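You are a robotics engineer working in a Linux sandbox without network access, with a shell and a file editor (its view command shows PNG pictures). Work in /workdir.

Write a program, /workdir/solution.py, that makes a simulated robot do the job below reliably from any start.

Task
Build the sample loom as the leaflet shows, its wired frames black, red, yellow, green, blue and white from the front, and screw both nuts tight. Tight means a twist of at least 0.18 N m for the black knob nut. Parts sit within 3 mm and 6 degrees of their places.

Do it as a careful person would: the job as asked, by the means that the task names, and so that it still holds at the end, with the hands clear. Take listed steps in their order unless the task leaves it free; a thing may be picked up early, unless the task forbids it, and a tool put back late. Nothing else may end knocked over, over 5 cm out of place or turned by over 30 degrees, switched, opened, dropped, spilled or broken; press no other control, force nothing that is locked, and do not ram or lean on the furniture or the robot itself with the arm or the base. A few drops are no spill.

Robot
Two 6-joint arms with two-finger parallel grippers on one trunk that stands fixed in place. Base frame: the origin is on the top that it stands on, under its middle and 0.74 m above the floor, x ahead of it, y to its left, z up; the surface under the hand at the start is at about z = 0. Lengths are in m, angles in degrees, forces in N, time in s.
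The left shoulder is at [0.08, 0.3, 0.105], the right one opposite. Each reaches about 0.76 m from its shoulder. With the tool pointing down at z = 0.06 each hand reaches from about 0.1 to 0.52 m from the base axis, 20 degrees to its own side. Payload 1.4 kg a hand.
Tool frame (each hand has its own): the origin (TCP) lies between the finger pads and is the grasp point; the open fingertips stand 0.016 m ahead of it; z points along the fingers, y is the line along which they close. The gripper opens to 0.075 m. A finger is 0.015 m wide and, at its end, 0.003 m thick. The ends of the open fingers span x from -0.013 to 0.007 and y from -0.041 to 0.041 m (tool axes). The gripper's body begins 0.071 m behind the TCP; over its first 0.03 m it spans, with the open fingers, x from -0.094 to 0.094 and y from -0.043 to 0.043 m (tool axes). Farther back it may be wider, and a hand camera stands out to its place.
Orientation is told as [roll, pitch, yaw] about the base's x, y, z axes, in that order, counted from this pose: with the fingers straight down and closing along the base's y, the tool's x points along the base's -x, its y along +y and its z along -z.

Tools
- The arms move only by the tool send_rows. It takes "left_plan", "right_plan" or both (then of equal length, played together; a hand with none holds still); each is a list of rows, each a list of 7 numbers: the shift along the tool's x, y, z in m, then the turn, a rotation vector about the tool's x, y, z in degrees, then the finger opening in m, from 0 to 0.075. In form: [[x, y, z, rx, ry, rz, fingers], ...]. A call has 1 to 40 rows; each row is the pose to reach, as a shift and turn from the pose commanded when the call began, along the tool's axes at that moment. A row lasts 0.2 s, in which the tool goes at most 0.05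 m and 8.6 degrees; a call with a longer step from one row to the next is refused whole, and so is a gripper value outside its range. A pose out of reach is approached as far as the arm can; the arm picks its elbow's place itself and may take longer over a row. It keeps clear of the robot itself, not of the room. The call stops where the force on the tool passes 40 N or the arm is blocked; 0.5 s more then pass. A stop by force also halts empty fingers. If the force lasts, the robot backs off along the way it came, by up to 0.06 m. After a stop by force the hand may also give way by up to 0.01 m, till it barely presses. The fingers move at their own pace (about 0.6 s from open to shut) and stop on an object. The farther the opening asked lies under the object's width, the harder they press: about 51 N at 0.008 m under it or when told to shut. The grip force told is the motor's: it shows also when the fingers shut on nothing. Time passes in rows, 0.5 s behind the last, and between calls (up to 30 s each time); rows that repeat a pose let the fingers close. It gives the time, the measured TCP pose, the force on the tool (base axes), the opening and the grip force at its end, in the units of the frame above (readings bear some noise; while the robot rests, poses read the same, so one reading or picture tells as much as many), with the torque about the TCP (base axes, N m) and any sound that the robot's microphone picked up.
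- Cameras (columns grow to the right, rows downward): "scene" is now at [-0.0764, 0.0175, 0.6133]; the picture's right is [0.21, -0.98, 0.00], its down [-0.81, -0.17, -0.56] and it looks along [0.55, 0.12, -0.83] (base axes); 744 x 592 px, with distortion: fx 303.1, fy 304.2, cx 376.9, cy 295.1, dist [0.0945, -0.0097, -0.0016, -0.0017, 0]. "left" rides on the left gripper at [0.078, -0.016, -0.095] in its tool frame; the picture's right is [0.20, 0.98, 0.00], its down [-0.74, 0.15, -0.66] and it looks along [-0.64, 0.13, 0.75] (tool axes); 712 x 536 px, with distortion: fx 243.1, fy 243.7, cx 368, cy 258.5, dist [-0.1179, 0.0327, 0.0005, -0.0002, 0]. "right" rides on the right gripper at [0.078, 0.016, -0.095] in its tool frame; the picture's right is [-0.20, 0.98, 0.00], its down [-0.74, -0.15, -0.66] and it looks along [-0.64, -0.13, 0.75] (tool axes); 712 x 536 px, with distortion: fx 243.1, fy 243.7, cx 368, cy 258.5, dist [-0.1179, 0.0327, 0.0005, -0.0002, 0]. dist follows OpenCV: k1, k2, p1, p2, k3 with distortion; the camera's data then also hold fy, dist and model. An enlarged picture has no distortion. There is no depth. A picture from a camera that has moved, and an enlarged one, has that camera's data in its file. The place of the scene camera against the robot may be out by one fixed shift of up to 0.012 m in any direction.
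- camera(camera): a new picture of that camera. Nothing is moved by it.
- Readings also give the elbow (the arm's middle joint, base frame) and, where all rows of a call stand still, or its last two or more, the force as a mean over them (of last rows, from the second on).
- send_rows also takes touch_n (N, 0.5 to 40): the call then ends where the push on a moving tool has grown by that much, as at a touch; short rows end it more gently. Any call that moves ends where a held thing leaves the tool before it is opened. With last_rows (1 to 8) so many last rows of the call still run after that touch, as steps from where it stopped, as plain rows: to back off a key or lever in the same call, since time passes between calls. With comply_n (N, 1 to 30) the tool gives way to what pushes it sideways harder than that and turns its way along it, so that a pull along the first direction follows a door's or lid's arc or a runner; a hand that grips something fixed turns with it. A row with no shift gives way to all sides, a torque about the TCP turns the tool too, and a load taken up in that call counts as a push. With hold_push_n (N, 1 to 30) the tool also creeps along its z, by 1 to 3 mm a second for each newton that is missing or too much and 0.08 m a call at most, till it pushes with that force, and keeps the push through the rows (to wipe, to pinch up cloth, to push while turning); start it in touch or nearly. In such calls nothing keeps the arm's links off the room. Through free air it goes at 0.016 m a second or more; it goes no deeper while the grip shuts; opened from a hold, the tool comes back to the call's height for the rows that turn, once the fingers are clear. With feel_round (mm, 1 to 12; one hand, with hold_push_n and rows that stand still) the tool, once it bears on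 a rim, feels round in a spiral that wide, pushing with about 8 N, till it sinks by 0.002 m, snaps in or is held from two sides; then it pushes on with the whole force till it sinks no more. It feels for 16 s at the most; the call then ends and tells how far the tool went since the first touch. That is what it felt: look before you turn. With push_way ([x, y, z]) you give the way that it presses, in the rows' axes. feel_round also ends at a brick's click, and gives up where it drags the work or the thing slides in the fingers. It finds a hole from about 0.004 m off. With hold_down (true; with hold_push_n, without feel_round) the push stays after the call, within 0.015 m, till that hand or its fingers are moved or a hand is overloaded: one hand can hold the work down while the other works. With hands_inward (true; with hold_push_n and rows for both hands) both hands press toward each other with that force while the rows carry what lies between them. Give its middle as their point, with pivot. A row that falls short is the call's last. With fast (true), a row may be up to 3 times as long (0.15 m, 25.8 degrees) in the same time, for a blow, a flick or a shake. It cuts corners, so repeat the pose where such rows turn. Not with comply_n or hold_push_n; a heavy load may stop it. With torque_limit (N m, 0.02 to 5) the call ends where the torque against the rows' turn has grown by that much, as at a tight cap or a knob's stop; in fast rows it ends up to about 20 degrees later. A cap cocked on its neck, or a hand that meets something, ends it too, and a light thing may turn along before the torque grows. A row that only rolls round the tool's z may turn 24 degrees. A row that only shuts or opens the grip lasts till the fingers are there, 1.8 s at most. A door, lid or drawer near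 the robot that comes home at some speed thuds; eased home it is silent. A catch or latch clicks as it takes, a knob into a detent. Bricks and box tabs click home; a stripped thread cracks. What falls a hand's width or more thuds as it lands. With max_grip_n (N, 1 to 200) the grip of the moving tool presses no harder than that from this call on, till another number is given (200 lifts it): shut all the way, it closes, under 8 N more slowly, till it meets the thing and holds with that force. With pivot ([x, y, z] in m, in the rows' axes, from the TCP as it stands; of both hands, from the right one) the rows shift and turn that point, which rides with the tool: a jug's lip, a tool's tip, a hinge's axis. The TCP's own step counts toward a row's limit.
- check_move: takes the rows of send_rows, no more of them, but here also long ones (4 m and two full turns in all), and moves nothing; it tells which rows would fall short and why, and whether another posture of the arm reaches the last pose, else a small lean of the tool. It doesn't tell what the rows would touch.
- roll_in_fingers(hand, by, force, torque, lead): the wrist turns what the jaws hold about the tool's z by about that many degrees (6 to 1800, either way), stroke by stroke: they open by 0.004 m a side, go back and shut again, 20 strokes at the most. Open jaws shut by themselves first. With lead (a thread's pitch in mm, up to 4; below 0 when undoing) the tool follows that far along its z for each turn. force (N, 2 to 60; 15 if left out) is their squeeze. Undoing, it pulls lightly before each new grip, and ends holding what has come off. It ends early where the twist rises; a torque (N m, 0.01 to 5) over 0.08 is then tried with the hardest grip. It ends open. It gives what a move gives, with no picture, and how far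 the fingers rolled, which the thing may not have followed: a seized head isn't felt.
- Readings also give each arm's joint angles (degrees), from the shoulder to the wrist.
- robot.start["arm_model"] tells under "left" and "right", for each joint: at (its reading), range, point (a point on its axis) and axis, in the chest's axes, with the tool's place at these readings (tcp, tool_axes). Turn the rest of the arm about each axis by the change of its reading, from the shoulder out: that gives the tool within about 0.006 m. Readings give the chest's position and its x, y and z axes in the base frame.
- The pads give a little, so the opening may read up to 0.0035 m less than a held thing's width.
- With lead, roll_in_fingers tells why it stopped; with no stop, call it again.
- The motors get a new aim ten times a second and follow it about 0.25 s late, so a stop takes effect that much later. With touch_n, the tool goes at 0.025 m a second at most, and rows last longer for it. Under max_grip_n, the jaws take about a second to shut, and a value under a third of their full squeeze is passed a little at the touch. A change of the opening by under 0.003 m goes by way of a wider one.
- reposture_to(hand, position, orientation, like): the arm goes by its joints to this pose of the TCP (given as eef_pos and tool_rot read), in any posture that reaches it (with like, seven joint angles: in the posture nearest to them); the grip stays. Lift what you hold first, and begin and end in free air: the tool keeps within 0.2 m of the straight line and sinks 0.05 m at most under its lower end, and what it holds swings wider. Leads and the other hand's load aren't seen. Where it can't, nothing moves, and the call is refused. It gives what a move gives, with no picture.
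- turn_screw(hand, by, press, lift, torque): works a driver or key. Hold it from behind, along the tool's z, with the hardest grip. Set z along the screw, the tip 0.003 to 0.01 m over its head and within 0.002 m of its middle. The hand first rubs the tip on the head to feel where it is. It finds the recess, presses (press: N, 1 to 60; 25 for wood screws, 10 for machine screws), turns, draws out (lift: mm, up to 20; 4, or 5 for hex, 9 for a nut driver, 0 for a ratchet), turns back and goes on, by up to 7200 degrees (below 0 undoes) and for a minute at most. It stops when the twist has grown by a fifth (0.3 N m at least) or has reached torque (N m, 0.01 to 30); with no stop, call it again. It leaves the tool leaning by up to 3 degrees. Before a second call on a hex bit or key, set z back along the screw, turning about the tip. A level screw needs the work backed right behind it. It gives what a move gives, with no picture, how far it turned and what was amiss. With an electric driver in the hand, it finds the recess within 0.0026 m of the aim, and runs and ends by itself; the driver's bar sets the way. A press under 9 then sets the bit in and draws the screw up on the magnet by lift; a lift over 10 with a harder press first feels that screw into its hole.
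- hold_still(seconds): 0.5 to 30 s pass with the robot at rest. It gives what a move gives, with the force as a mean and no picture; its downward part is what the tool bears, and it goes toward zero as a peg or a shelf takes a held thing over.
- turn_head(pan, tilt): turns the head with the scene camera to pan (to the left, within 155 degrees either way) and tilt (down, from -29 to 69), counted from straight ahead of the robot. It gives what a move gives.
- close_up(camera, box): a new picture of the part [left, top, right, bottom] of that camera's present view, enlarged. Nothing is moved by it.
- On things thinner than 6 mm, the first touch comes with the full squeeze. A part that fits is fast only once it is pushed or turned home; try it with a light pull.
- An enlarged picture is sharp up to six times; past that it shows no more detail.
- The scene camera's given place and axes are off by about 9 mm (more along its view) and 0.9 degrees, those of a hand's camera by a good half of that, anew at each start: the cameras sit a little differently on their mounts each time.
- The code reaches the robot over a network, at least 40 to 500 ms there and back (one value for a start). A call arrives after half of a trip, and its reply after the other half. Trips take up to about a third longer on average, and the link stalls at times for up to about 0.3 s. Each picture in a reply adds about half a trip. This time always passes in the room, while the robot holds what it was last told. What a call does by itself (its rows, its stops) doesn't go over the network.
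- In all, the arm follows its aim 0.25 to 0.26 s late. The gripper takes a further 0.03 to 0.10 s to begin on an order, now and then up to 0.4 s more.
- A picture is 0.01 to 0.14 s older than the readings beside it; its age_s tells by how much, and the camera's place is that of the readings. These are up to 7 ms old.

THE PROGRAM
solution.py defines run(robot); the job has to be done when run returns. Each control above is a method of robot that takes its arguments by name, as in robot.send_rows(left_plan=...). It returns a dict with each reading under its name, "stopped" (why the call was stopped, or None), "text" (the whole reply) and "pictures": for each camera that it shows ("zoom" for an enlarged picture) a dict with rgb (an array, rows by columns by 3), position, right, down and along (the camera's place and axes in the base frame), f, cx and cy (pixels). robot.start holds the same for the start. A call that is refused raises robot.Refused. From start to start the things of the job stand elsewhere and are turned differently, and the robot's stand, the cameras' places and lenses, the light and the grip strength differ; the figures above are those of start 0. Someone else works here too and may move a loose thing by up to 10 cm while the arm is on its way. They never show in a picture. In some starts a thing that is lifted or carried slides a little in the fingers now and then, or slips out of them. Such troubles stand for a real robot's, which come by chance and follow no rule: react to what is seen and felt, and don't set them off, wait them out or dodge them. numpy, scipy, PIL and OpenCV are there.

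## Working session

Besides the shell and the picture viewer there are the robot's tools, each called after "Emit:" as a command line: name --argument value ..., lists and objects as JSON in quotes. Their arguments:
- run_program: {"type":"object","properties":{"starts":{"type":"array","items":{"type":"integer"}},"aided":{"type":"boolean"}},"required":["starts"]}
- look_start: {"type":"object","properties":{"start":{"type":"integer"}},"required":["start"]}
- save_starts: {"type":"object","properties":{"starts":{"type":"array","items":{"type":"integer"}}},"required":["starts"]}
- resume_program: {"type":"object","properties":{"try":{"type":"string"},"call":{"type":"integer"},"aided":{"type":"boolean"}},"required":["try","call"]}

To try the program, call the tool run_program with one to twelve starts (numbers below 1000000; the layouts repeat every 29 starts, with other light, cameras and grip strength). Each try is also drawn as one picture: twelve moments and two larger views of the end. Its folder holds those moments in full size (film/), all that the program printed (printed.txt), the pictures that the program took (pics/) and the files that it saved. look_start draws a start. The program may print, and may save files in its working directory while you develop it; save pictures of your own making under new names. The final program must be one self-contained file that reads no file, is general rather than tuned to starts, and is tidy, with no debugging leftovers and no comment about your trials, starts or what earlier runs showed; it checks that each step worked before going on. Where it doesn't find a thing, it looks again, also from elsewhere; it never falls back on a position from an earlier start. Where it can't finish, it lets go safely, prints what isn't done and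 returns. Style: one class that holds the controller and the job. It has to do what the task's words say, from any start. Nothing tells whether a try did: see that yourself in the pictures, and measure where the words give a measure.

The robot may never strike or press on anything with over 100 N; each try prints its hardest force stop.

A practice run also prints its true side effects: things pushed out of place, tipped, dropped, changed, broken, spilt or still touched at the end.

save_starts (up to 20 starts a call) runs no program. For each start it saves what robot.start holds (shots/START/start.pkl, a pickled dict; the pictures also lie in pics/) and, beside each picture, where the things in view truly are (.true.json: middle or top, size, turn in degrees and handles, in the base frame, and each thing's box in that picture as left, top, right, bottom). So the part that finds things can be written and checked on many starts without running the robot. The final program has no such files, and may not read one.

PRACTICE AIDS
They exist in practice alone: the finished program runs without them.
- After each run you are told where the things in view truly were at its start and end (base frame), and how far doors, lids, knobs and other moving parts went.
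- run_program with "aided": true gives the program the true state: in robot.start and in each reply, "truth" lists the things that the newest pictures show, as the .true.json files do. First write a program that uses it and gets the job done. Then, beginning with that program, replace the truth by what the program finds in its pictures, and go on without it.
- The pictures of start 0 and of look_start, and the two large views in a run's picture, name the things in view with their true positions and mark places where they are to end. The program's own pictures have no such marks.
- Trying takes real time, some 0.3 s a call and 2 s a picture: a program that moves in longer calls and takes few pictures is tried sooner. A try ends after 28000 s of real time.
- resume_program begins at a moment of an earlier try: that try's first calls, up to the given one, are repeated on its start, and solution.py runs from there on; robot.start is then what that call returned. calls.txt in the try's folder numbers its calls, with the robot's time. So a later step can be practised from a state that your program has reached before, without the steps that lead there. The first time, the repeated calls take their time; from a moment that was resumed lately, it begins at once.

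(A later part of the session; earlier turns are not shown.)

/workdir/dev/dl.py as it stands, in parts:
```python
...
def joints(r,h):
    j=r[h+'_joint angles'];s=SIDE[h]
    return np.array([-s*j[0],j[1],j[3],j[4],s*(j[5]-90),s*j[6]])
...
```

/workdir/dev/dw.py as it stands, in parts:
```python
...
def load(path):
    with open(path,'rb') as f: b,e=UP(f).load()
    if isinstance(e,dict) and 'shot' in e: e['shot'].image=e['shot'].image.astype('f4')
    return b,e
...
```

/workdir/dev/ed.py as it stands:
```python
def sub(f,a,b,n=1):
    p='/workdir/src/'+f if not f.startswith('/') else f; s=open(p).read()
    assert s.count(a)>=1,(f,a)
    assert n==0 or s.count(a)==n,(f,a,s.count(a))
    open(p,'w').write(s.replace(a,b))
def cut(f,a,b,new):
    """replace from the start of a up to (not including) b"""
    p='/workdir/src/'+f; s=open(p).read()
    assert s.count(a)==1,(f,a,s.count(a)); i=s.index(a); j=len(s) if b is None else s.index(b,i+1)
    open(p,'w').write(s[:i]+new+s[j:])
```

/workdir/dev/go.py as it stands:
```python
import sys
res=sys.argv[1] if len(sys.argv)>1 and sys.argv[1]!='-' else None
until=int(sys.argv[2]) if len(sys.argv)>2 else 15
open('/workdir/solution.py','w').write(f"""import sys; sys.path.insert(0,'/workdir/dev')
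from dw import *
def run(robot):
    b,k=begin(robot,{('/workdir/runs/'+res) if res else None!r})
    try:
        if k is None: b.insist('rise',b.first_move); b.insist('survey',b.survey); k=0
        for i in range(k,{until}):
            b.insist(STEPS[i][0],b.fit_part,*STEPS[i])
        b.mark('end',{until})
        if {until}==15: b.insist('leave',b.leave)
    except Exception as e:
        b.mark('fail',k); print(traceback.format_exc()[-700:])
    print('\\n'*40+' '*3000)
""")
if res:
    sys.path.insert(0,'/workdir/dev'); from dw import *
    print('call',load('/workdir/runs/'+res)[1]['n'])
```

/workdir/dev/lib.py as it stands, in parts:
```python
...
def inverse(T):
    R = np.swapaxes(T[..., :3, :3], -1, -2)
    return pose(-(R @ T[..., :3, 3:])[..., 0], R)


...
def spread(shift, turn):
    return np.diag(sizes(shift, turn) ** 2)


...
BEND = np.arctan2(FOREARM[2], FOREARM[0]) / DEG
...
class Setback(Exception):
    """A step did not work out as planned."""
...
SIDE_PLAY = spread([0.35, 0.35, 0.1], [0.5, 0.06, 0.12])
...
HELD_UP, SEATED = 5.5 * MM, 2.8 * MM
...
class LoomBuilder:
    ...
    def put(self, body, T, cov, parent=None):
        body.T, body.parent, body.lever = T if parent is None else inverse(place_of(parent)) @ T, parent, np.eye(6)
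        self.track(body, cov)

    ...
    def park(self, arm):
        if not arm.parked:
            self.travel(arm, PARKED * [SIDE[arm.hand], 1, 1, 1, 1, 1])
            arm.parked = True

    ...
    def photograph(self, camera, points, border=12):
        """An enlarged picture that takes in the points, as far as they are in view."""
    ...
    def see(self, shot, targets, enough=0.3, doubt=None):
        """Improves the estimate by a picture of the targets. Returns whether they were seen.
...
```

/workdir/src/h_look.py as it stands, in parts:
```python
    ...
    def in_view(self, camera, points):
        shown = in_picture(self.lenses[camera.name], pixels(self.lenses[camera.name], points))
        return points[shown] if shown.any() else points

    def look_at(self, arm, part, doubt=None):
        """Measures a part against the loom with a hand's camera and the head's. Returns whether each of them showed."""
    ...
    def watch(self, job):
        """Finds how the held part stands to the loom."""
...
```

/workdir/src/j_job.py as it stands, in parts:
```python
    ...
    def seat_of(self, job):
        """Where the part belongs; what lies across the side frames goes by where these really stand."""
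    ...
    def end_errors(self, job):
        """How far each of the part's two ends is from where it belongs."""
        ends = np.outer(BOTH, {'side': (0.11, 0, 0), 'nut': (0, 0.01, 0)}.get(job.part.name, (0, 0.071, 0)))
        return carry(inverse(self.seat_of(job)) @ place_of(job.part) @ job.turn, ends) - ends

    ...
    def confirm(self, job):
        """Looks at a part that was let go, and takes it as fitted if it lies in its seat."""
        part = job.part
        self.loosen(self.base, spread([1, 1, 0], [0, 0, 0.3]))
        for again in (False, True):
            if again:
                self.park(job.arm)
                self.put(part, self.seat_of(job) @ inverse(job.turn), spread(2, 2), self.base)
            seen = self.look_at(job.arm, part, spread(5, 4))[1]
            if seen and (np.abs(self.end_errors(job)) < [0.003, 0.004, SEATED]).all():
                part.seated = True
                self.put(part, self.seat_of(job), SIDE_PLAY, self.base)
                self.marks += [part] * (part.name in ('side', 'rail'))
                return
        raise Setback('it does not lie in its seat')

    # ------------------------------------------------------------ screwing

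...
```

```bash
cd /workdir && cat src/h_look.py src/i_plan.py dev/dw.py
```

```text
    def calibrate_mounts(self):
        """Finds how each camera sits on its hand by the open fingers in the first pictures."""
        for arm in self.arms:
            self.see(self.lenses[arm.hand], arm.fingers)

    def overview(self):
        """Enlarged pictures of the whole table from the head, with both arms out of the way."""
        for arm in self.arms:
            self.park(arm)
        centres, half = [np.array([0.36, y, 0]) for y in (-0.26, 0.17, 0.6)], np.array([0.33, 0.23])
        corners = np.array([(x, y, 0) for x in BOTH for y in BOTH]) * np.r_[half + [0, 0.04], 0]
        return [(self.photograph(self.head, centre + corners, 0), centre, half) for centre in centres]

    def look_from(self, arm, centre, turn=0.0):
        """Brings a hand's camera over a place of the table and returns a view of it, or None."""
        self.take_up(arm)
        way = centre[:2] - FOOT[arm.hand][:2]
        bearing = np.arctan2(way[1], way[0]) / DEG + turn
        tools = np.array([tool_pose(centre * [1, 1, 0] + rot('z', bearing + yaw) @ [-back, 0, z], bearing + yaw, tilt)
                          for yaw in (0, 30, -30) for back in (0.06, 0.12, 0.18, 0.24) for z in (0.19, 0.23)
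                          for tilt in (0, 10, 20, 30)])
        joints, cameras = self.postures(arm, tools), tools @ arm.camera.T
        sight = unit(centre - cameras[:, :3, 3])
        aimed = (sight * (cameras @ offset(roll=14))[:, :3, 2]).sum(1)
        cost = sight[:, 2] - 3 * aimed + np.linalg.norm(centre - cameras[:, :3, 3], axis=1)
        balls = np.vstack(hand_balls(arm.camera.T, OPEN))
        cost[(leeway(joints) < 4) | (self.room(arm, joints, balls, self.obstacles(arm)) < 0.02)] = np.inf
        if np.isinf(cost.min()):
            return None
        if arm.load is None:
            arm.opening = OPEN
        self.travel(arm, joints[cost.argmin()])
        half = np.array([0.15, 0.15])
        corners = np.array([(x, y, 0) for x in BOTH for y in BOTH]) * np.r_[half + 0.04, 0]
        return self.photograph(arm.camera, centre + corners, 0), centre * [1, 1, 0], half

    def add_thing(self, name):
        body = self.track(make_body(name, pose(), self.kit[name]), np.zeros((6, 6)))
        body.seat, body.seated, body.missed = None, False, []
        return body

    def search(self, views, any_turn=False):
        """Looks for the things that are lost, and takes in those that show."""
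        for body in list(self.lost):
            if self.find(body, views, any_turn):
                self.lost = [b for b in self.lost if b is not body]
                self.things.append(body)
                if body.name == 'full rack':
                    self.name_frames(body, min(views, key=lambda view: np.linalg.norm(view[1] - body.T[:3, 3]))[0])

    def name_frames(self, rack, shot):
        rack.name, rack.shape = 'rack', self.kit['rack']
        places = [rack.T @ offset(x=x, z=6) for x in RACK_SLOTS]
        for name, T in zip(name_colours(np.array([top_colour(shot, T) for T in places])), places):
            self.things.append(self.add_thing(name))
            self.put(self.things[-1], T, spread([0.4, 1.5, 0.3], [0.3, 1.2, 0.3]), rack)

    def hunt(self, wanted):
        """Looks for lost things from the head and then from the hands, until none of the wanted names is lost."""
        def missing():
            return [body for body in self.lost if body.name in wanted]

        if missing():
            views = self.overview()
            self.search(views)
            if missing():
                self.search(views, True)
        last = [body.T[:3, 3] for body in missing() if body.T[:3, 3].any()]
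        hidden = [place_of(body)[:3, 3] + [0.06, 0.08, 0] for body in self.things if body.name in ('side', 'base', 'rack')]
        grid = [np.array([x, y, 0]) for y in (0.6, 0.4, 0.15, -0.15, -0.4) for x in (0.22, 0.45)]
        for centre in last + hidden + grid:
            if missing():
                view = self.look_from(self.arms[int(centre[1] < 0)], centre)
                if view is not None:
                    self.search([view], True)
        if missing():
            raise Setback('not found: ' + ', '.join(body.name for body in missing()))

    def survey(self):
        """Finds the kit, then shows the base to each hand, which tells how that arm's readings are off."""
        self.hunt(('base', 'full rack', 'side'))
        for arm in reversed(self.arms):
            views = (self.look_from(arm, self.base.T[:3, 3], turn) for turn in (0, 25, -25))
            seen = (self.see(view[0], [self.base], 0.42) for view in views if view)
            if not next(seen, True) and not any(seen):
                self.lose(self.base)
                raise Setback('the base is not where it was')

    def first_move(self):
        """Lifts both hands clear of what may stand under them, before anything is known."""
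        for arm in self.arms:
            swing, T = rot('z', arm.joints[0]), arm.tool.T
            high = pose(T[:3, 3] + swing @ [-0.015, 0, 0.085], swing @ rot('y', -20) @ swing.T @ T[:3, :3])
            self.follow(arm, self.postures(arm, rows_between(T, [raised(T, 0.015), high], 0.016)), False)

    def inspect(self, arm, part, enough, doubt):
        """Takes a close look at a part. Returns whether it is about where it was thought to be."""
        around = carry(place_of(part), part.shape.balls[:, :3])
        return self.see(self.photograph(arm.camera, self.in_view(arm.camera, around), 25), [part], enough, doubt)

    def in_view(self, camera, points):
        shown = in_picture(self.lenses[camera.name], pixels(self.lenses[camera.name], points))
        return points[shown] if shown.any() else points

    def look_at(self, arm, part, doubt=None):
        """Measures a part against the loom with a hand's camera and the head's. Returns whether each of them showed."""
        own = carry(place_of(part), part.shape.balls[:, :3])
        near = np.vstack([carry(place_of(body), body.shape.balls[:, :3]) for body in self.marks])
        near = near[np.linalg.norm(near[:, None] - own[::3], axis=2).min(1) < 0.06]
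        found = []
        for camera in (arm.camera, self.head):
            shot = self.photograph(camera, self.in_view(camera, np.vstack([own, near])))
            found.append((self.see(shot, self.marks, 0.4, spread([6, 6, 0], [0, 0, 2])), self.see(shot, [part], 0.32, doubt)))
        return np.any(found, axis=0)

    def watch(self, job):
        """Finds how the held part stands to the loom."""
        self.expect_slip(job, 0.3)
        loom_seen, part_seen = self.look_at(job.arm, job.part)
        if not loom_seen:
            self.lose(self.base)
            raise Setback('the base is not where it was')
        return part_seen or self.inspect(job.arm, job.part, 0.35, WIDE_SLIP)

    # ------------------------------------------------------------ planning

    def posture_costs(self, arm, stations, opening, obstacles):
        """What each of many ways to stand costs; a way is a tool pose in each of the stations."""
        joints = self.postures(arm, np.array(stations))
        spare = leeway(joints).min(0)
        costs = np.where(spare > 0, 0.12 * np.maximum(0, 20 - spare) + 0.3 * np.maximum(0, 7 - spare), np.inf)
        for shunned in arm.shunned:
            costs += 1.5 * np.exp(-(joint_distance(joints, shunned).min(0) / 0.04) ** 2)
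        fingers, housing = hand_balls(arm.camera.T, opening)
        own_foot = [(self.kit['foot'], pose(FOOT[arm.hand]))]
        for tools, postures in zip(stations, joints):
            kept = np.flatnonzero(costs < np.inf)
            if len(kept):
                wide = self.room(arm, postures[kept], housing, obstacles) / MM
                close = np.minimum(clearance(tools[kept], fingers, obstacles, False), clearance(tools[kept], fingers, []) + 0.004) / MM
                own = np.minimum(clearance(tools[kept], np.vstack([fingers[::4], housing]), own_foot, False),
                                 upper_arm_gap(arm.hand, postures[kept], housing)) / MM
                crowded = np.maximum(0, [14 - wide, 5 - wide, 4 - close, 45 - own]).T @ [0.08, 0.4, 0.2, 0.04]
                costs[kept] += np.where((wide > 1) & (close > -0.5), crowded, np.inf)
        return costs

    def plan(self, part, start, seat, stations):
        """The best arm and grip to take a part from the start through the stations, told from its seat; or None."""
        turns, turn_costs = symmetries(part.name)
        best = None
        for arm in self.arms:
            obstacles = [(body.shape, place_of(body)) for body in self.things if body is not part]
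            for grip in make_grips(part.name, part.shape, arm.camera.T):
                held = (turns[:, None] @ grip.tools).reshape(-1, 4, 4)
                tools = start @ held
                rises = height_to_clear(tools, part.shape, start)
                taking = self.posture_costs(arm, [tools, withdrawn(tools, rises / 2), withdrawn(tools, rises)],
                                            grip.width + 0.009, obstacles).reshape(len(turns), -1) + turn_costs[:, None]
                if np.isinf(taking.min()):
                    continue
                ways = [seat @ station @ held for station in stations]
                ways.append(withdrawn(ways[-1], height_to_clear(ways[-1], part.shape, seat) - 0.01))
                giving = self.posture_costs(arm, ways, grip.width + 0.004, obstacles) + self.blindness(arm, part, held)
                giving = giving.reshape(len(turns), -1) + turn_costs[:, None]
                costs = grip.costs + taking.min(0) + giving.min(0) + 0.2 * arm.parked
                k = costs.argmin()
                if costs[k] < (best.cost if best else np.inf):
                    first, second = turns[taking[:, k].argmin()], turns[giving[:, k].argmin()]
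                    best = SimpleNamespace(arm=arm, part=part, origin=start, cost=costs[k], width=grip.width, tries=0,
                                           grip=first @ grip.tools[k], hold=second @ grip.tools[k], turn=first @ inverse(second))
        return best

    def blindness(self, arm, part, tools):
        """A cost for the ends of a held part that the hand's camera would not see."""
        low, high = part.shape.low, part.shape.high
        ends = np.diag(np.arange(3) == np.argmax(high - low)) @ np.array([low, high]).T * 0.87
        ends = ends.T + [0, 0, low[2]]
        lens = self.lenses[arm.hand]
        spots = pixels(lens, carry(inverse(tools @ arm.camera.T), ends), pose())
        return 0.7 * (~in_picture(lens, spots, 25)).sum(1)

    def widest(self, job, tools, most):
        """How wide the fingers can open at the tool poses without coming near other things."""
        obstacles = self.obstacles(job.arm, job.part)
        for extra in np.arange(most, 0.005, -0.002):
            fingers = hand_balls(job.arm.camera.T, job.width + extra)[0]
            if min(clearance(tools, fingers, obstacles, False).min() - 0.003, clearance(tools, fingers, []).min()) > 0:
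                break
        return min(OPEN, job.width + extra)
"""development wrapper: logs, overlays, state"""
import sys; sys.path.insert(0,'/workdir/dev')
from dv import *
import io, traceback, glob
DUMP=True
class Counted:
    def __init__(s,robot,n=0): s.r,s.n,s.start,s.Refused,s.truth=robot,n,robot.start,robot.Refused,None
    def __getattr__(s,name):
        f=getattr(s.r,name)
        def g(**k):
            s.n+=1
            r=f(**k)
            if r.get('truth'): s.truth=r['truth']
            return r
        return g
class P(pickle.Pickler):
    def __init__(s,f,b): super().__init__(f); s.keys={id(v):k for k,v in b.kit.items()}; s.b=b; s.l={id(v.image) for v in b.lenses.values()}|{id(v.blurred) for v in b.lenses.values()}
    def persistent_id(s,o):
        if id(o) in s.keys: return ('kit',s.keys[id(o)])
        if o is s.b.kit: return ('allkit',0)
        if o is s.b.robot: return ('none',0)
        if id(o) in s.l: return ('none',0)
_KIT=None
class UP(pickle.Unpickler):
    def persistent_load(s,p):
        global _KIT
        if _KIT is None: _KIT=make_kit()
        return _KIT[p[1]] if p[0]=='kit' else _KIT if p[0]=='allkit' else None
def dump(b,extra,path):
    with open(path,'wb') as f: P(f,b).dump((b,extra))
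def load(path):
    with open(path,'rb') as f: b,e=UP(f).load()
    if isinstance(e,dict) and 'shot' in e: e['shot'].image=e['shot'].image.astype('f4')
    return b,e
def f6(v): return '['+' '.join('%.1f'%x for x in v[:3]*1000)+' | '+' '.join('%.2f'%x for x in v[3:]/DEG)+']'
class Dev(LoomBuilder):
    def log(s,*a): print('%4d %6.1f'%(s.robot.n,s.reply.get('t',0)),*a,flush=True)
    def call(s,control,**k):
        r=super().call(control,**k)
        s.reply=r={a:v for a,v in r.items() if a not in('pictures','truth')}
        h=k.get('hand') or ('left' if 'left_plan' in k else 'right')
        arm=s.arms[h=='right']
        rows=k.get(h+'_plan')
        s.log('   .',control,h,len(rows) if rows else '', {a:v for a,v in k.items() if a not in('left_plan','right_plan','hand','position','orientation','like')} or '','F',r[h+'_wrist_force'],'M',r[h+'_ft_torque'],'w',r[h+'_grip_width'],r[h+'_gripper_force'],'STOP '+str(r['stopped']) if r['stopped'] else '',*[(a,v) for a,v in r.items() if a not in s.usual and 'mean' not in a and 'allow' not in a and a not in('text','stopped')])
        return r
    def send(s,arm,poses,**k):
        ok=super().send(arm,poses,**k)
        s.log('      behind',joint_angles(arm.hand,arm.aim)-arm.read)
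        return ok
    def see(s,shot,targets,enough=0.3,doubt=None):
        names='+'.join(t.name for t in targets); s.seen=getattr(s,'seen',0)+1
        tag='%04d_%d_%s_%s'%(s.robot.n,s.seen%10,shot.camera.name,names)
        if DUMP and isinstance(s.robot,Counted):
            os.makedirs('dbg',exist_ok=True)
            sh=SimpleNamespace(**vars(shot)); sh.image=shot.image.astype('u1'); sh.blurred={}
            dump(s,dict(shot=sh,targets=targets,enough=enough,doubt=doubt),'dbg/'+tag+'.pkl')
        before=[inverse(place_of(shot.camera))@place_of(t) for t in targets]; res={}
        real=lib.fit
        def spy(*a,**k): r=real(*a,**k); res.setdefault('all',[]).append(r); return r
        lib.fit=spy; t0=time.process_time()
        try: ok=super().see(shot,targets,enough,doubt)
        finally: lib.fit=real
        r=res['all'][0]; wide='' if len(res['all'])<2 or res['all'][1] is None else 'wide %.2f'%res['all'][1].score
        s.log('  see',shot.camera.name,names,'OK' if ok else 'FAIL',None if r is None else 'score %.2f sup %.2f n %d'%(r.score,r.support,r.count),wide,f6(gap(before[0],inverse(place_of(shot.camera))@place_of(targets[0]))),'cpu %.1f'%(time.process_time()-t0))
        return ok
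    def find(s,body,views,any_turn=False):
        ok=super().find(body,views,any_turn)
        s.log('  find',body.name,ok,body.T[:3,3]*1000 if ok else '', '%.1f'%heading(body.T) if ok else '')
        return ok
    def pick(s,job):
        s.log('PICK',job.part.name,job.arm.hand,'cost %.1f'%job.cost,'grip',job.hold[:3,3]*1000,job.hold[:3,2],job.hold[:3,1])
        return super().pick(job)
    def watch(s,job):
        r=super().watch(job)
        T=place_of(job.part)@job.turn
        s.log(' at',f6(gap(s.seat_of(job),T)),'+-',f6(s.doubt(job.part,s.base,T)),'in hand',f6(gap(job.grip,inverse(job.part.T))))
        return r
    def settle(s,arm,goal,focus,tolerance):
        super().settle(arm,goal,focus,tolerance)
        s.log('  settled',f6(gap(goal,arm.tool.T@focus)))
    def fit_part(s,name,seat):
        i=[k for k,(n,T) in enumerate(STEPS) if n==name and np.allclose(T,seat)][0]; s.count=getattr(s,'count',0)+1
        s.mark('s%d_%d'%(i,s.count),i)
        try: return super().fit_part(name,seat)
        except Setback as e: s.log('SETBACK',name,e); raise
    def twist(s,job):
        r=super().twist(job); s.log('  twist %.2f'%r); return r
    def recover(s):
        try: return super().recover()
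        except Setback as e: s.log('SETBACK in recover',e); raise
    def look_at(s,arm,part,doubt=None):
        r=super().look_at(arm,part,doubt)
        if part.parent is s.base: s.log(' lies',part.name,f6(gap(pose(),part.T)))
        return r
    def mark(s,label,extra=None):
        s.log('MARK',label)
        if isinstance(s.robot,Counted): dump(s,dict(n=s.robot.n,extra=extra),'state_%s.pkl'%label)
def begin(robot,resume=None):
    if resume:
        b,e=load(resume); b.robot=Counted(robot,e['n']); b.sense({a:v for a,v in robot.start.items() if a not in('pictures','truth')})
        return b,e['extra']
    c=Counted(robot); b=Dev(c); b.usual=set(robot.start); b.reply={a:v for a,v in b.reply.items() if a not in('pictures','truth')}
    return b,None
```

```bash
cd /workdir && cat dev/sb.sh dev/lg.sh && dev/sb.sh 023 '*' 150 40 | head -70; grep -n "PICK" runs/023_start62/printed.txt | cut -c1-200
```

```text
#!/bin/bash
for d in /workdir/runs/$1_start${2:-*}; do echo "== $(basename $d)"; grep -E 'SETBACK|STOP|Error|Setback:|reach|sound|heard' $d/printed.txt | grep -v '^[a-z]*: ' | sed 's/F \[.*\] w/w/' | cut -c1-${3:-170} | head -${4:-12}; done
#!/bin/bash
# log between two calls: RUN FROM TO [pattern to drop]
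sed 's/  ("[a-z]* joints allow.*//' /workdir/runs/$1/printed.txt | grep -v '^\s*$' | awk -v a=${2:-0} -v b=${3:-99999} '$1+0>=a && $1+0<=b' | grep -v -E "${4:-behind|send_rows [a-z]* 1  F}" | cut -c1-${5:-160}
== 023_start5
 111  217.3 SETBACK warp it slipped out of the fingers
== 023_start59
== 023_start60
== 023_start61
  62  121.5 SETBACK side it slipped out of the fingers
 205  325.0 SETBACK bar it slipped out of the fingers
== 023_start62
 124  228.3 SETBACK warp it does not lie in its seat
 396  614.7 SETBACK green it did not enter the notches
 412  632.5 SETBACK green the way is out of reach
 450  669.8 SETBACK green it did not enter the notches
 456  676.4 SETBACK green the way is out of reach
 491  714.9 SETBACK green it did not enter the notches
 698 1009.2    . send_rows left 7  w 0.0 39.0 STOP stopped in row 7 (left hand): the held thing left the tool; the commanded pose is now the measured 
 700 1011.1 SETBACK rail it slipped out of the fingers
 718 1047.4    . send_rows left 37  w 0.0 37.1 STOP stopped in row 10 (left hand): the held thing left the tool; the commanded pose is now the measure
 720 1049.3 SETBACK rail it slipped out of the fingers
 775 1124.4 SETBACK nut it is not where it was
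== 023_start7
 145  272.6    . send_rows right 26  w 0.0 41.1 STOP stopped in row 11 (right hand): the held thing left the tool; the commanded pose is now the measu
 147  274.4 SETBACK cloth it slipped out of the fingers
 548  824.9    . send_rows right 5  w 0.0641 0.1  ('right hand out of reach, approached as far as the arm can', "row 5 (row 5: the arm would meet the 
 550  826.7 SETBACK rail the hand was stopped
 560  837.7    . send_rows right 4  w 0.0641 0.1  ('right hand out of reach, approached as far as the arm can', "row 2 (row 2: the arm would meet the 
 562  839.6 SETBACK rail the hand was stopped
== 023_start71
== 023_start82
 221  354.1 SETBACK bar it does not lie in its seat
 265  403.1 SETBACK bar it does not lie in its seat
 305  449.6 SETBACK bar it does not lie in its seat
 360  506.9 SETBACK bar it does not lie in its seat
 412  561.7 SETBACK bar it does not lie in its seat
 454  601.6 SETBACK bar it did not enter the notches
 480  628.9 SETBACK bar it does not lie in its seat
 521  676.0 SETBACK bar it does not lie in its seat
42:  19   74.0 PICK side left cost 0.9 grip [ -3.8    0.   108.08] [ 0.42  0.   -0.91] [0. 1. 0.]
108:  50  117.0 PICK side left cost 0.9 grip [ -3.8    0.   108.08] [ 0.42  0.   -0.91] [0. 1. 0.]
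182:  85  167.8 PICK warp left cost 0.3 grip [-1.13  3.08  8.04] [ 0.13 -0.34 -0.93] [ 0.99 -0.    0.14]
264: 124  228.3 PICK warp left cost 0.6 grip [-1.12  3.8   8.  ] [ 0.13 -0.42 -0.9 ] [ 0.99 -0.    0.14]
342: 162  286.5 PICK cloth left cost 0.3 grip [0.   2.33 9.03] [-0.   -0.26 -0.97] [ 1. -0.  0.]
407: 193  338.2 PICK bar left cost 1.2 grip [ 0.    4.5  11.91] [-0.   -0.5  -0.87] [ 1. -0.  0.]
477: 226  385.6 PICK bar left cost 2.8 grip [ 0.   32.33 11.46] [-0.   -0.26 -0.97] [-1.  0.  0.]
561: 265  434.4 PICK white left cost 1.0 grip [-5.16  0.   81.61] [ 0.57  0.   -0.82] [0. 1. 0.]
643: 304  490.5 PICK blue left cost 1.0 grip [-5.79  0.   81.18] [ 0.64  0.   -0.77] [0. 1. 0.]
731: 346  546.1 PICK green right cost 2.6 grip [-0.   -6.89 69.96] [ 0.    0.77 -0.64] [-1.  0.  0.]
1063: 497  732.4 PICK green right cost 2.7 grip [-0.   -7.37 69.17] [ 0.    0.82 -0.57] [-1.  0.  0.]
1200: 561  804.0 PICK yellow left cost 1.2 grip [-5.16  0.   81.61] [ 0.57  0.   -0.82] [0. 1. 0.]
1287: 604  876.0 PICK red left cost 1.1 grip [-6.36  0.   80.63] [ 0.71  0.   -0.71] [0. 1. 0.]
1377: 646  932.6 PICK black left cost 2.1 grip [-7.37  0.   79.17] [ 0.82  0.   -0.57] [0. 1. 0.]
1467: 689  990.6 PICK rail left cost 3.1 grip [ -0.   -34.84  13.11] [-0.   -0.57 -0.82] [ 1. -0.  0.]
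1498: 707 1023.3 PICK rail left cost 3.3 grip [ -0.   -34.84  13.11] [-0.   -0.57 -0.82] [ 1. -0.  0.]
1532: 727 1061.6 PICK rail left cost 2.6 grip [ 0.    5.79 12.68] [-0.   -0.64 -0.77] [ 1. -0.  0.]
1630: 772 1117.0 PICK nut left cost 0.5 grip [-4.43  3.72 12.18] [ 0.49 -0.41 -0.77] [0.64 0.77 0.  ]
1642: 780 1133.4 PICK nut left cost 0.7 grip [-4.43  3.72 12.18] [ 0.49 -0.41 -0.77] [0.64 0.77 0.  ]
2008: 949 1461.5 PICK nut left cost 0.5 grip [-5.7   1.   12.18] [ 0.63 -0.11 -0.77] [0.17 0.98 0.  ]
```

```bash
cd /workdir && dev/lg.sh 023_start62 360 415 'behind|send_rows [a-z]* 1  F|see scene base|see right base' 170 | head -70; cat > dev/q5.py <<'E'
import sys; sys.path.insert(0,'/workdir/dev')
from dw import *
import glob
# elbow angle and leeway at each hand look while holding
for run in sorted(glob.glob('/workdir/runs/'+sys.argv[1]+'_*')):
    out={}
    for f in sorted(glob.glob(run+'/state_s*.pkl'),key=lambda f:int(f.split('_')[-1][:-4])):
        b,e=load(f)
        for arm in b.arms:
            if not arm.parked: out[f.split('state_')[1][:-4]]='%s%d'%(arm.hand[0],arm.joints[2]-BEND)
    print(run[-8:],' '.join(out.values()))
E
python3 dev/q5.py 023
```

```text
 360  580.7    . send_rows right 22  F [1.6, 0.4, 1.3] M [-0.02, 0.0, 0.0] w 0.0052 50.6 
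 361  581.8    . reposture_to right   F [-2.0, -3.3, -3.7] M [0.03, -0.05, -0.01] w 0.0052 51.3 
 362  581.8   see right green OK score 0.41 sup 0.42 n 369 wide 0.55 [0.2 -0.9 -6.7 | -0.61 -0.22 0.39] cpu 0.5
 363  581.8   see right green OK score 0.56 sup 0.56 n 387  [0.2 -0.1 0.0 | -0.01 -0.15 0.33] cpu 0.1
 364  581.8   see scene green OK score 0.70 sup 0.71 n 584  [0.0 -0.4 -0.1 | -0.12 -0.10 0.03] cpu 0.1
 364  581.8  at [-0.6 -4.2 83.9 | -1.82 0.07 -0.26] +- [0.1 0.1 0.1 | 0.06 0.06 0.05] in hand [-2.7 -0.0 -5.0 | 0.19 -0.50 0.57]
 365  585.6    . send_rows right 3  F [-1.9, -3.0, -1.2] M [0.05, -0.06, -0.07] w 0.0052 51.1 
 371  591.3   settled [0.7 -0.4 8.0 | 0.40 -1.04 -0.15]
 372  591.3   see right green OK score 0.55 sup 0.55 n 389  [0.1 0.1 0.0 | 0.12 -0.04 0.17] cpu 0.1
 373  591.3   see scene green OK score 0.70 sup 0.71 n 593  [-0.1 -0.1 -0.3 | 0.00 -0.10 0.01] cpu 0.1
 373  591.3  at [-1.7 -5.5 101.1 | -3.45 -1.13 -0.00] +- [0.1 0.1 0.1 | 0.06 0.06 0.06] in hand [-2.7 0.0 -5.1 | 0.21 -0.42 0.53]
 375  594.5   settled [0.2 -0.9 0.4 | -0.03 -0.90 -0.18]
 376  594.5   see right green OK score 0.55 sup 0.55 n 388  [0.0 0.1 0.1 | 0.07 -0.04 0.23] cpu 0.1
 377  594.5   see scene green OK score 0.71 sup 0.71 n 592  [0.0 -0.3 -0.1 | -0.01 -0.09 0.02] cpu 0.1
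 377  594.5  at [0.5 -4.1 98.3 | -3.58 -1.29 -0.02] +- [0.1 0.1 0.1 | 0.06 0.06 0.06] in hand [-2.7 -0.0 -5.0 | 0.22 -0.44 0.55]
 384  602.5   settled [0.7 1.3 -5.7 | -0.56 -0.78 -0.02]
 385  602.5   see right green OK score 0.54 sup 0.54 n 389  [0.2 0.1 0.0 | 0.10 -0.08 0.11] cpu 0.1
 386  602.5   see scene green OK score 0.70 sup 0.70 n 583  [0.1 -0.1 0.0 | -0.09 -0.06 0.05] cpu 0.1
 386  602.5  at [-0.4 -4.7 84.6 | -5.04 -0.41 -0.15] +- [0.1 0.1 0.1 | 0.06 0.06 0.05] in hand [-2.7 -0.0 -5.0 | 0.14 -0.42 0.52]
 387  605.0    . send_rows right 3  F [-2.1, -2.0, -1.4] M [0.03, -0.02, -0.02] w 0.0052 50.9 
 392  610.4   settled [-0.2 0.8 -0.8 | -0.15 -0.27 0.08]
 393  613.1    . send_rows right 10  F [-0.8, -2.8, -1.2] M [0.02, -0.04, -0.01] w 0.0052 50.9 
 394  614.7    . send_rows right 4  F [2.0, 2.0, 3.0] M [0.02, 0.03, -0.05] w 0.0052 50.8 
 395  614.7   see right green OK score 0.56 sup 0.56 n 388  [0.2 0.2 0.0 | 0.12 -0.11 0.30] cpu 0.1
 396  614.7   see scene green OK score 0.65 sup 0.70 n 578  [-0.0 -1.0 -0.2 | 0.24 -0.11 -0.02] cpu 0.1
 396  614.7  at [0.1 5.5 82.2 | 1.04 -0.12 0.01] +- [0.1 0.1 0.1 | 0.06 0.07 0.06] in hand [-3.0 -0.0 -4.4 | 0.14 -0.29 0.49]
 396  614.7 SETBACK green it did not enter the notches
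 397  618.4    . send_rows right 5  F [-1.8, -1.5, -2.1] M [0.03, -0.03, -0.01] w 0.0052 51.0 
 397  618.4 MARK s8_11
 398  619.9    . send_rows right 4  F [-2.0, -1.6, -1.8] M [0.02, -0.04, -0.01] w 0.0052 51.8 
 399  620.9    . reposture_to right   F [0.5, 1.5, -0.1] M [0.0, -0.02, -0.01] w 0.0052 51.3 
 400  620.9   see right green OK score 0.56 sup 0.56 n 386  [0.1 0.7 -0.1 | 0.00 -0.02 0.24] cpu 0.1
 401  620.9   see right green OK score 0.56 sup 0.56 n 390  [0.1 0.5 -0.1 | 0.04 -0.06 0.36] cpu 0.1
 402  620.9   see scene green OK score 0.69 sup 0.70 n 597  [-0.0 -0.5 0.0 | -0.10 -0.10 0.00] cpu 0.1
 402  620.9  at [-4.9 -4.4 92.3 | -1.24 1.40 -0.11] +- [0.1 0.1 0.1 | 0.06 0.06 0.06] in hand [-2.6 0.0 -5.2 | 0.26 -0.33 0.48]
 405  626.5    . send_rows right 3  F [1.7, 1.1, -0.2] M [-0.02, -0.1, -0.08] w 0.0052 51.1 
 409  630.4   settled [1.8 -1.3 -3.1 | -0.31 0.00 -0.09]
 410  630.4   see right green OK score 0.54 sup 0.54 n 391  [0.1 0.4 0.1 | 0.34 -0.06 0.09] cpu 0.1
 411  630.4   see scene green OK score 0.69 sup 0.70 n 592  [0.0 -0.5 -0.0 | -0.14 -0.08 0.02] cpu 0.1
 411  630.4  at [-0.2 -7.8 89.4 | -4.25 0.06 -0.22] +- [0.1 0.1 0.1 | 0.06 0.06 0.05] in hand [-2.7 -0.0 -5.0 | 0.14 -0.13 0.44]
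 412  632.5 SETBACK green the way is out of reach
 412  632.5 MARK s8_12
 413  635.7    . send_rows right 12  F [1.0, -0.5, 0.1] M [-0.04, 0.02, 0.02] w 0.0052 50.2 
 414  636.6    . reposture_to right   F [0.0, 0.6, 0.2] M [-0.04, -0.01, 0.0] w 0.0052 51.5 
 415  636.6   see right green OK score 0.56 sup 0.56 n 388  [0.0 0.3 0.1 | 0.13 0.02 0.20] cpu 0.1
3_start5 l73 l83 l97 l29 l82 l110 l61 l108 l89 l91 l99 l102 l103 l106 l78 l86
_start59 l74 l80 l99 l75 l109 l49 l104 l85 l88 l92 l94 l101 l109 l76 l77
_start60 l63 l59 l79 l60 l90 l31 l88 l83 l92 r54 l87 l100 r74 l66 l65
_start61 l35 l28 l96 l65 r63 r119 r48 r81 r73 r76 r72 r85 r87 r88 r76 r89
_start62 l72 l68 l86 l97 l48 l112 l83 l92 r29 r10 r28 r18 r109 r61 l92 l105 l115 l126 l109 l77 l110 l73
3_start7 l56 l48 l67 l51 r84 l77 l32 l74 r61 r67 r70 r67 r71 r71 r28 r28 l48 l61
_start71 l76 l73 l89 r49 r47 l59 l88 l96 r60 r56 r58 r71 l82 l75
_start82 l76 l103 l113 l87 l111 l45 l106 l86 l89 l92 l95 l98 l106 l75 l88
```

```bash
cd /workdir && dev/lg.sh 023_start62 689 790 'behind|see scene base|see left base' 190 | head -90
```

```text
 689  990.6   see scene black OK score 0.54 sup 0.59 n 290  [0.2 0.0 -0.0 | 0.06 0.27 0.34] cpu 0.0
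 689  990.6  lies black [-41.1 -0.5 46.2 | 0.02 -0.36 -0.30]
 689  990.6 MARK s12_19
 689  990.6 PICK rail left cost 3.1 grip [ -0.   -34.84  13.11] [-0.   -0.57 -0.82] [ 1. -0.  0.]
 690  998.8    . send_rows left 29  F [-0.8, 0.8, 1.0] M [0.01, 0.03, 0.06] w 0.0641 0.1 
 691  999.8    . reposture_to left   F [0.2, -0.1, 0.6] M [-0.01, 0.02, 0.0] w 0.0641 0.1 
 692  999.8   see left rail OK score 0.73 sup 0.73 n 176  [-0.2 -0.6 0.2 | -0.12 -0.03 0.05] cpu 0.1
 692  999.8   settled [-0.9 -0.2 -0.5 | 0.12 -0.07 0.22]
 693 1002.1    . send_rows left 5  F [-0.5, 0.5, 0.8] M [-0.02, 0.02, -0.01] w 0.0641 0.0 
 694 1002.1   see left rail OK score 0.68 sup 0.68 n 165  [0.4 -0.2 0.4 | 0.08 -0.00 -0.10] cpu 0.0
 695 1003.5    . send_rows left 1  F [0.1, 0.5, 0.4] M [0.02, 0.03, 0.0] w 0.0641 0.0 
 696 1004.4    . send_rows left 1  F [-0.8, 0.6, 0.8] M [0.01, 0.03, -0.02] w 0.0641 0.1 
 696 1004.4   settled [0.2 -0.2 -0.4 | -0.45 0.15 -0.17]
 697 1006.2    . send_rows left 1 {'max_grip_n': 200} F [-0.4, 0.2, 3.3] M [-0.02, 0.09, -0.02] w 0.0389 50.7 
 698 1009.2    . send_rows left 7  F [0.4, 0.0, -0.1] M [0.03, 0.04, 0.02] w 0.0 39.0 STOP stopped in row 7 (left hand): the held thing left the tool; the commanded pose is now the measured 
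 699 1010.2    . reposture_to left   F [1.1, 0.2, -0.7] M [0.02, 0.03, 0.01] w 0.0 39.8 
 700 1011.1    . reposture_to right   F [-0.2, 1.0, 0.5] M [0.01, -0.01, 0.03] w 0.0122 0.0 
 700 1011.1 SETBACK rail it slipped out of the fingers
 701 1012.3    . send_rows left 1 {'max_grip_n': 200} F [-0.4, 0.2, 1.6] M [0.03, 0.02, -0.02] w 0.0519 0.0 
 702 1014.0    . send_rows left 5  F [0.7, 0.0, -1.3] M [-0.02, -0.05, 0.04] w 0.0519 0.2 
 702 1014.0 MARK s12_20
 703 1022.3    . send_rows left 37  F [-0.4, 0.3, -0.3] M [-0.03, 0.02, -0.02] w 0.0519 0.0 
 704 1023.3    . reposture_to left   F [0.8, -0.4, -1.6] M [0.01, 0.0, -0.05] w 0.0519 0.1 
 707 1023.3   find rail True [280.8  313.31   5.97] 87.0
 707 1023.3 PICK rail left cost 3.3 grip [ -0.   -34.84  13.11] [-0.   -0.57 -0.82] [ 1. -0.  0.]
 708 1034.6    . send_rows left 38  F [1.4, 0.7, 0.3] M [0.03, 0.02, -0.02] w 0.0641 0.0 
 709 1035.6    . reposture_to left   F [0.9, 1.7, 1.0] M [0.01, 0.02, -0.02] w 0.0641 0.0 
 710 1035.6   see left rail OK score 0.74 sup 0.75 n 177  [-1.0 1.2 0.3 | 0.19 0.08 -0.00] cpu 0.1
 711 1037.1    . send_rows left 1  F [-0.2, 0.2, -0.2] M [0.03, -0.04, -0.04] w 0.0641 0.0 
 711 1037.1   settled [-0.5 0.9 -1.2 | 0.08 0.13 -0.31]
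 712 1038.8    . send_rows left 5  F [-0.6, -0.4, 0.8] M [-0.02, 0.06, -0.02] w 0.0641 0.0 
 713 1038.8   see left rail OK score 0.67 sup 0.67 n 164  [0.2 0.1 0.3 | 0.03 -0.03 -0.07] cpu 0.0
 714 1040.1    . send_rows left 1  F [-1.6, 0.4, 1.2] M [-0.05, 0.02, 0.04] w 0.0641 0.1 
 714 1040.1   settled [-0.8 -0.1 -1.0 | 0.53 -0.05 -0.02]
 715 1041.8    . send_rows left 1 {'max_grip_n': 200} F [-0.9, -0.2, 2.8] M [-0.09, 0.12, -0.01] w 0.0389 50.6 
 716 1044.0    . send_rows left 7  F [0.3, -0.1, -2.0] M [0.01, -0.04, -0.01] w 0.0389 51.3 
 717 1044.0   see left rail OK score 0.70 sup 0.70 n 145  [0.2 -0.2 0.2 | -0.09 0.03 -0.18] cpu 0.0
 718 1047.4    . send_rows left 37  F [1.7, 0.8, 0.0] M [-0.02, 0.01, 0.01] w 0.0 37.1 STOP stopped in row 10 (left hand): the held thing left the tool; the commanded pose is now the measure
 719 1048.4    . reposture_to left   F [-0.7, -0.2, 0.3] M [-0.02, 0.01, 0.01] w 0.0 36.4 
 720 1049.3    . reposture_to right   F [0.0, -0.7, 0.1] M [-0.01, 0.0, 0.04] w 0.0122 0.1 
 720 1049.3 SETBACK rail it slipped out of the fingers
 721 1050.8    . send_rows left 1 {'max_grip_n': 200} F [-0.3, -1.2, -0.3] M [0.03, -0.01, 0.04] w 0.0522 0.2 
 722 1052.7    . send_rows left 6  F [-1.0, 1.3, -0.9] M [0.02, -0.03, -0.02] w 0.0522 0.1 
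 722 1052.7 MARK s12_21
 723 1060.7    . send_rows left 35  F [1.2, -2.1, -1.1] M [0.02, 0.05, -0.02] w 0.0522 0.1 
 724 1061.6    . reposture_to left   F [1.1, -1.1, -1.9] M [0.02, 0.0, -0.01] w 0.0522 0.2 
 727 1061.6   find rail True [304.05 331.01   5.96] -87.3
 727 1061.6 PICK rail left cost 2.6 grip [ 0.    5.79 12.68] [-0.   -0.64 -0.77] [ 1. -0.  0.]
 728 1073.2    . send_rows left 40  F [-0.3, -0.6, 1.2] M [-0.04, 0.02, -0.01] w 0.0644 0.0 
 729 1074.1    . send_rows left 1  F [1.7, 0.4, 1.0] M [0.0, 0.02, 0.01] w 0.0644 0.0 
 730 1075.1    . reposture_to left   F [-0.2, -0.3, 0.8] M [0.01, 0.03, 0.02] w 0.0644 0.0 
 731 1075.1   see left rail OK score 0.65 sup 0.65 n 178  [1.0 -0.0 0.3 | -0.14 0.09 -0.04] cpu 0.1
 731 1075.1   settled [0.4 -1.0 -0.3 | 0.38 -0.41 0.43]
 732 1077.3    . send_rows left 5  F [0.0, -0.5, 0.8] M [0.01, 0.04, 0.0] w 0.0644 0.0 
 733 1077.3   see left rail OK score 0.59 sup 0.60 n 187  [-0.1 -2.5 0.8 | 0.20 0.07 0.00] cpu 0.0
 734 1078.7    . send_rows left 1  F [0.4, 0.2, 1.5] M [-0.02, 0.0, 0.02] w 0.0644 0.0 
 734 1078.7   settled [0.7 -0.1 -0.1 | -0.45 -0.11 -0.05]
 735 1080.0    . send_rows left 1 {'max_grip_n': 200} F [-0.5, 0.3, 2.9] M [-0.09, 0.1, 0.03] w 0.0389 51.0 
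 736 1082.2    . send_rows left 7  F [-0.2, -0.5, -2.5] M [0.02, -0.04, 0.01] w 0.0389 50.8 
 737 1082.2   see left rail OK score 0.69 sup 0.69 n 169  [-0.2 0.3 0.1 | -0.13 0.18 -0.01] cpu 0.1
 738 1089.7    . send_rows left 30  F [-0.7, 0.8, -0.1] M [0.01, 0.0, 0.02] w 0.0389 51.1 
 739 1090.7    . reposture_to left   F [-0.2, 0.6, 0.4] M [0.01, -0.04, 0.06] w 0.0389 50.7 
 740 1090.7   see left rail OK score 0.72 sup 0.72 n 172  [0.0 -0.1 0.1 | 0.02 -0.04 -0.05] cpu 0.0
 741 1090.7   see left rail OK score 0.72 sup 0.72 n 174  [-0.0 0.1 0.0 | 0.03 0.04 -0.04] cpu 0.0
 742 1090.7   see scene rail OK score 0.55 sup 0.57 n 393  [-0.5 -0.4 0.2 | -0.19 -0.70 0.00] cpu 0.0
 742 1090.7  at [-2.9 2.4 36.1 | 0.97 1.14 -0.10] +- [0.2 0.1 0.1 | 0.07 0.18 0.08] in hand [0.4 -0.1 0.1 | -0.34 0.30 0.22]
 743 1093.2    . send_rows left 1  F [1.9, -0.2, 0.6] M [-0.02, 0.05, -0.02] w 0.0389 51.1 
 744 1094.1    . send_rows left 1  F [1.1, 0.1, 0.1] M [-0.03, 0.04, 0.02] w 0.0389 51.2 
 745 1095.0    . send_rows left 1  F [0.5, 0.2, -0.8] M [-0.04, 0.03, 0.0] w 0.0389 51.2 
 746 1096.0    . send_rows left 1  F [0.9, -1.4, -0.5] M [0.03, 0.02, 0.03] w 0.0389 51.2 
 746 1096.0   settled [0.1 0.2 -0.3 | 0.33 -0.45 0.11]
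 747 1096.0   see left rail OK score 0.67 sup 0.67 n 173  [-0.1 0.0 -0.1 | 0.00 0.07 0.02] cpu 0.0
 748 1096.0   see scene rail OK score 0.57 sup 0.57 n 381  [-0.2 -0.2 0.0 | -0.10 -0.40 -0.03] cpu 0.0
 748 1096.0  at [-0.1 -0.0 31.0 | 2.83 -0.40 0.13] +- [0.2 0.1 0.1 | 0.07 0.18 0.08] in hand [0.3 -0.2 0.1 | -0.36 0.28 0.26]
 749 1099.0    . send_rows left 6  F [-0.5, -0.1, 0.2] M [0.02, 0.0, -0.03] w 0.0389 51.3 
 750 1099.0   see left rail OK score 0.70 sup 0.70 n 173  [0.0 0.0 0.1 | 0.08 0.03 -0.05] cpu 0.0
 751 1099.0   see scene rail OK score 0.61 sup 0.62 n 381  [-0.2 -0.4 0.3 | -0.14 -0.38 -0.04] cpu 0.0
 751 1099.0  at [0.7 0.0 21.6 | 2.66 0.14 -0.17] +- [0.2 0.1 0.1 | 0.07 0.18 0.08] in hand [0.4 -0.1 0.2 | -0.34 0.33 0.22]
 752 1099.0   see left rail OK score 0.71 sup 0.71 n 172  [0.0 0.0 -0.0 | 0.03 0.06 -0.03] cpu 0.0
 753 1099.0   see scene rail OK score 0.62 sup 0.63 n 381  [-0.0 0.0 -0.0 | -0.03 -0.22 -0.05] cpu 0.0
 753 1099.0  at [0.8 0.1 21.6 | 2.69 0.12 -0.17] +- [0.1 0.1 0.1 | 0.06 0.17 0.07] in hand [0.4 -0.0 0.1 | -0.33 0.34 0.16]
 754 1102.0    . send_rows left 1  F [-1.4, 1.3, 0.7] M [-0.06, 0.01, 0.0] w 0.0389 50.9 
 755 1103.0    . send_rows left 1  F [0.3, -0.2, -1.2] M [0.02, -0.05, 0.04] w 0.0389 50.9 
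 756 1103.9    . send_rows left 1  F [-0.7, 0.0, -0.6] M [0.03, -0.01, 0.01] w 0.0389 50.9 
 757 1104.9    . send_rows left 1  F [0.5, -1.0, 0.2] M [-0.01, 0.0, -0.01] w 0.0389 50.7 
 758 1105.9    . send_rows left 1  F [-0.8, 1.4, -1.5] M [-0.02, 0.01, -0.01] w 0.0389 50.8 
 758 1105.9   settled [-0.2 0.2 -0.9 | 0.27 -0.27 -0.02]
 759 1105.9   see left rail OK score 0.68 sup 0.68 n 172  [0.1 0.0 0.0 | 0.04 0.04 -0.09] cpu 0.0
 760 1105.9   see scene rail OK score 0.61 sup 0.62 n 380  [-0.0 0.1 -0.1 | -0.03 -0.26 -0.04] cpu 0.0
 760 1105.9  at [-0.8 -0.6 20.9 | 2.84 -0.23 -0.16] +- [0.1 0.1 0.1 | 0.07 0.17 0.07] in hand [0.4 0.0 0.1 | -0.41 0.36 0.13]
```

```bash
cd /workdir && for d in runs/*; do echo -n "$(basename $d):$(wc -l < $d/calls.txt) "; done; echo; cat dev/ed.py; ls dev shots | head -80 | tr '\n' ' '
```

```text
003_start3:10 004_start24: 005_start0:10 006_start3:63 007_start3:80 008_start3:76 008_start8:76 009_start3:74 010_start29:5 010_start30:5 010_start31:5 011_start30:9 011_start32:9 011_start35:12 011_start37:9 011_start41:12 011_start42:9 011_start45:13 011_start47:12 011_start51:13 011_start53:9 012_start0:76 013_start0:132 014_start0:410 015_start0:460 016_start0:494 017_start0:586 018_start0:638 019_start1:636 019_start13:289 019_start14:843 019_start2:992 019_start24:1 019_start3:784 019_start5:345 019_start7:754 020_start2:454 020_start7:454 021_start13:1093 021_start2:1092 021_start7:1092 022_start24:93 023_start5:860 023_start59:832 023_start60:882 023_start61:953 023_start62:1118 023_start7:951 023_start71:898 023_start82:1197 
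def sub(f,a,b,n=1):
    p='/workdir/src/'+f if not f.startswith('/') else f; s=open(p).read()
    assert s.count(a)>=1,(f,a)
    assert n==0 or s.count(a)==n,(f,a,s.count(a))
    open(p,'w').write(s.replace(a,b))
def cut(f,a,b,new):
    """replace from the start of a up to (not including) b"""
    p='/workdir/src/'+f; s=open(p).read()
    assert s.count(a)==1,(f,a,s.count(a)); i=s.index(a); j=len(s) if b is None else s.index(b,i+1)
    open(p,'w').write(s[:i]+new+s[j:])
dev: __pycache__ a.png a1.png a2.png b.png ba.py build.py c1.py c2.py c3.py dims.pkl dl.py dv.py dw.py ed.py f1.py f2.py f3.py f4.py f5.py fing.pkl g1.py g2.py g3.py go.py h1.py h2.py j1.py j2.py j3.py j4.py k0.py lg.sh lib.py m0.png m1.py m12.png m18.png m2.py m24.png m3.py m4.py m6.png mont.py n1.py p1.py p2.py p3.py pm.py q1.py q2.py q5.py r1.py r2.py reach.py s1.py s2.py sb.sh sc.py self.pkl show.py summ.py t1.py vt.py  shots: 0 1 10 11 12 13 14 15 16 17 18 19 2 bash: runs/004_start24/calls.txt: No such file or directory
```

```bash
cd /workdir && cat > dev/e1.py <<'E'
from ed import *
cut('h_look.py',"        found = []\n        for camera in (arm.camera, self.head):","    def watch(",'''        loom_seen = part_seen = False
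        for camera in (arm.camera, self.head):
            shot = self.photograph(camera, self.in_view(camera, np.vstack([own, near])))
            loom_seen |= self.see(shot, self.marks, 0.4, spread([6, 6, 0], [0, 0, 2]))
            part_seen |= self.see(shot, [part], 0.32, None if part_seen else doubt)
        return loom_seen, part_seen

''')
cut('j_job.py',"        for again in (False, True):","    # ------------------------------------------------------------ screwing",'''        if not self.look_at(job.arm, part, spread(5, 4))[1]:
            self.park(job.arm)
            self.put(part, self.seat_of(job) @ inverse(job.turn), spread(2, 2), self.base)
            if not self.look_at(job.arm, part)[1]:
                raise Setback('it does not show in its seat')
        if (np.abs(self.end_errors(job)) > [0.003, 0.004, SEATED]).any():
            raise Setback('it does not lie in its seat')
        part.seated = True
        self.put(part, self.seat_of(job), SIDE_PLAY, self.base)
        self.marks += [part] * (part.name in ('side', 'rail'))

''')
sub('i_plan.py',"        for shunned in arm.shunned:","        costs += 0.1 * np.maximum(0, 42 + BEND - joints[..., 2].min(0))\n        for shunned in arm.shunned:")
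E
cd dev && python3 e1.py && python3 build.py && cd .. && python3 dev/go.py && rm -rf runs/019_*/dbg runs/02[01]_*/dbg
```

```text
(no output)
```

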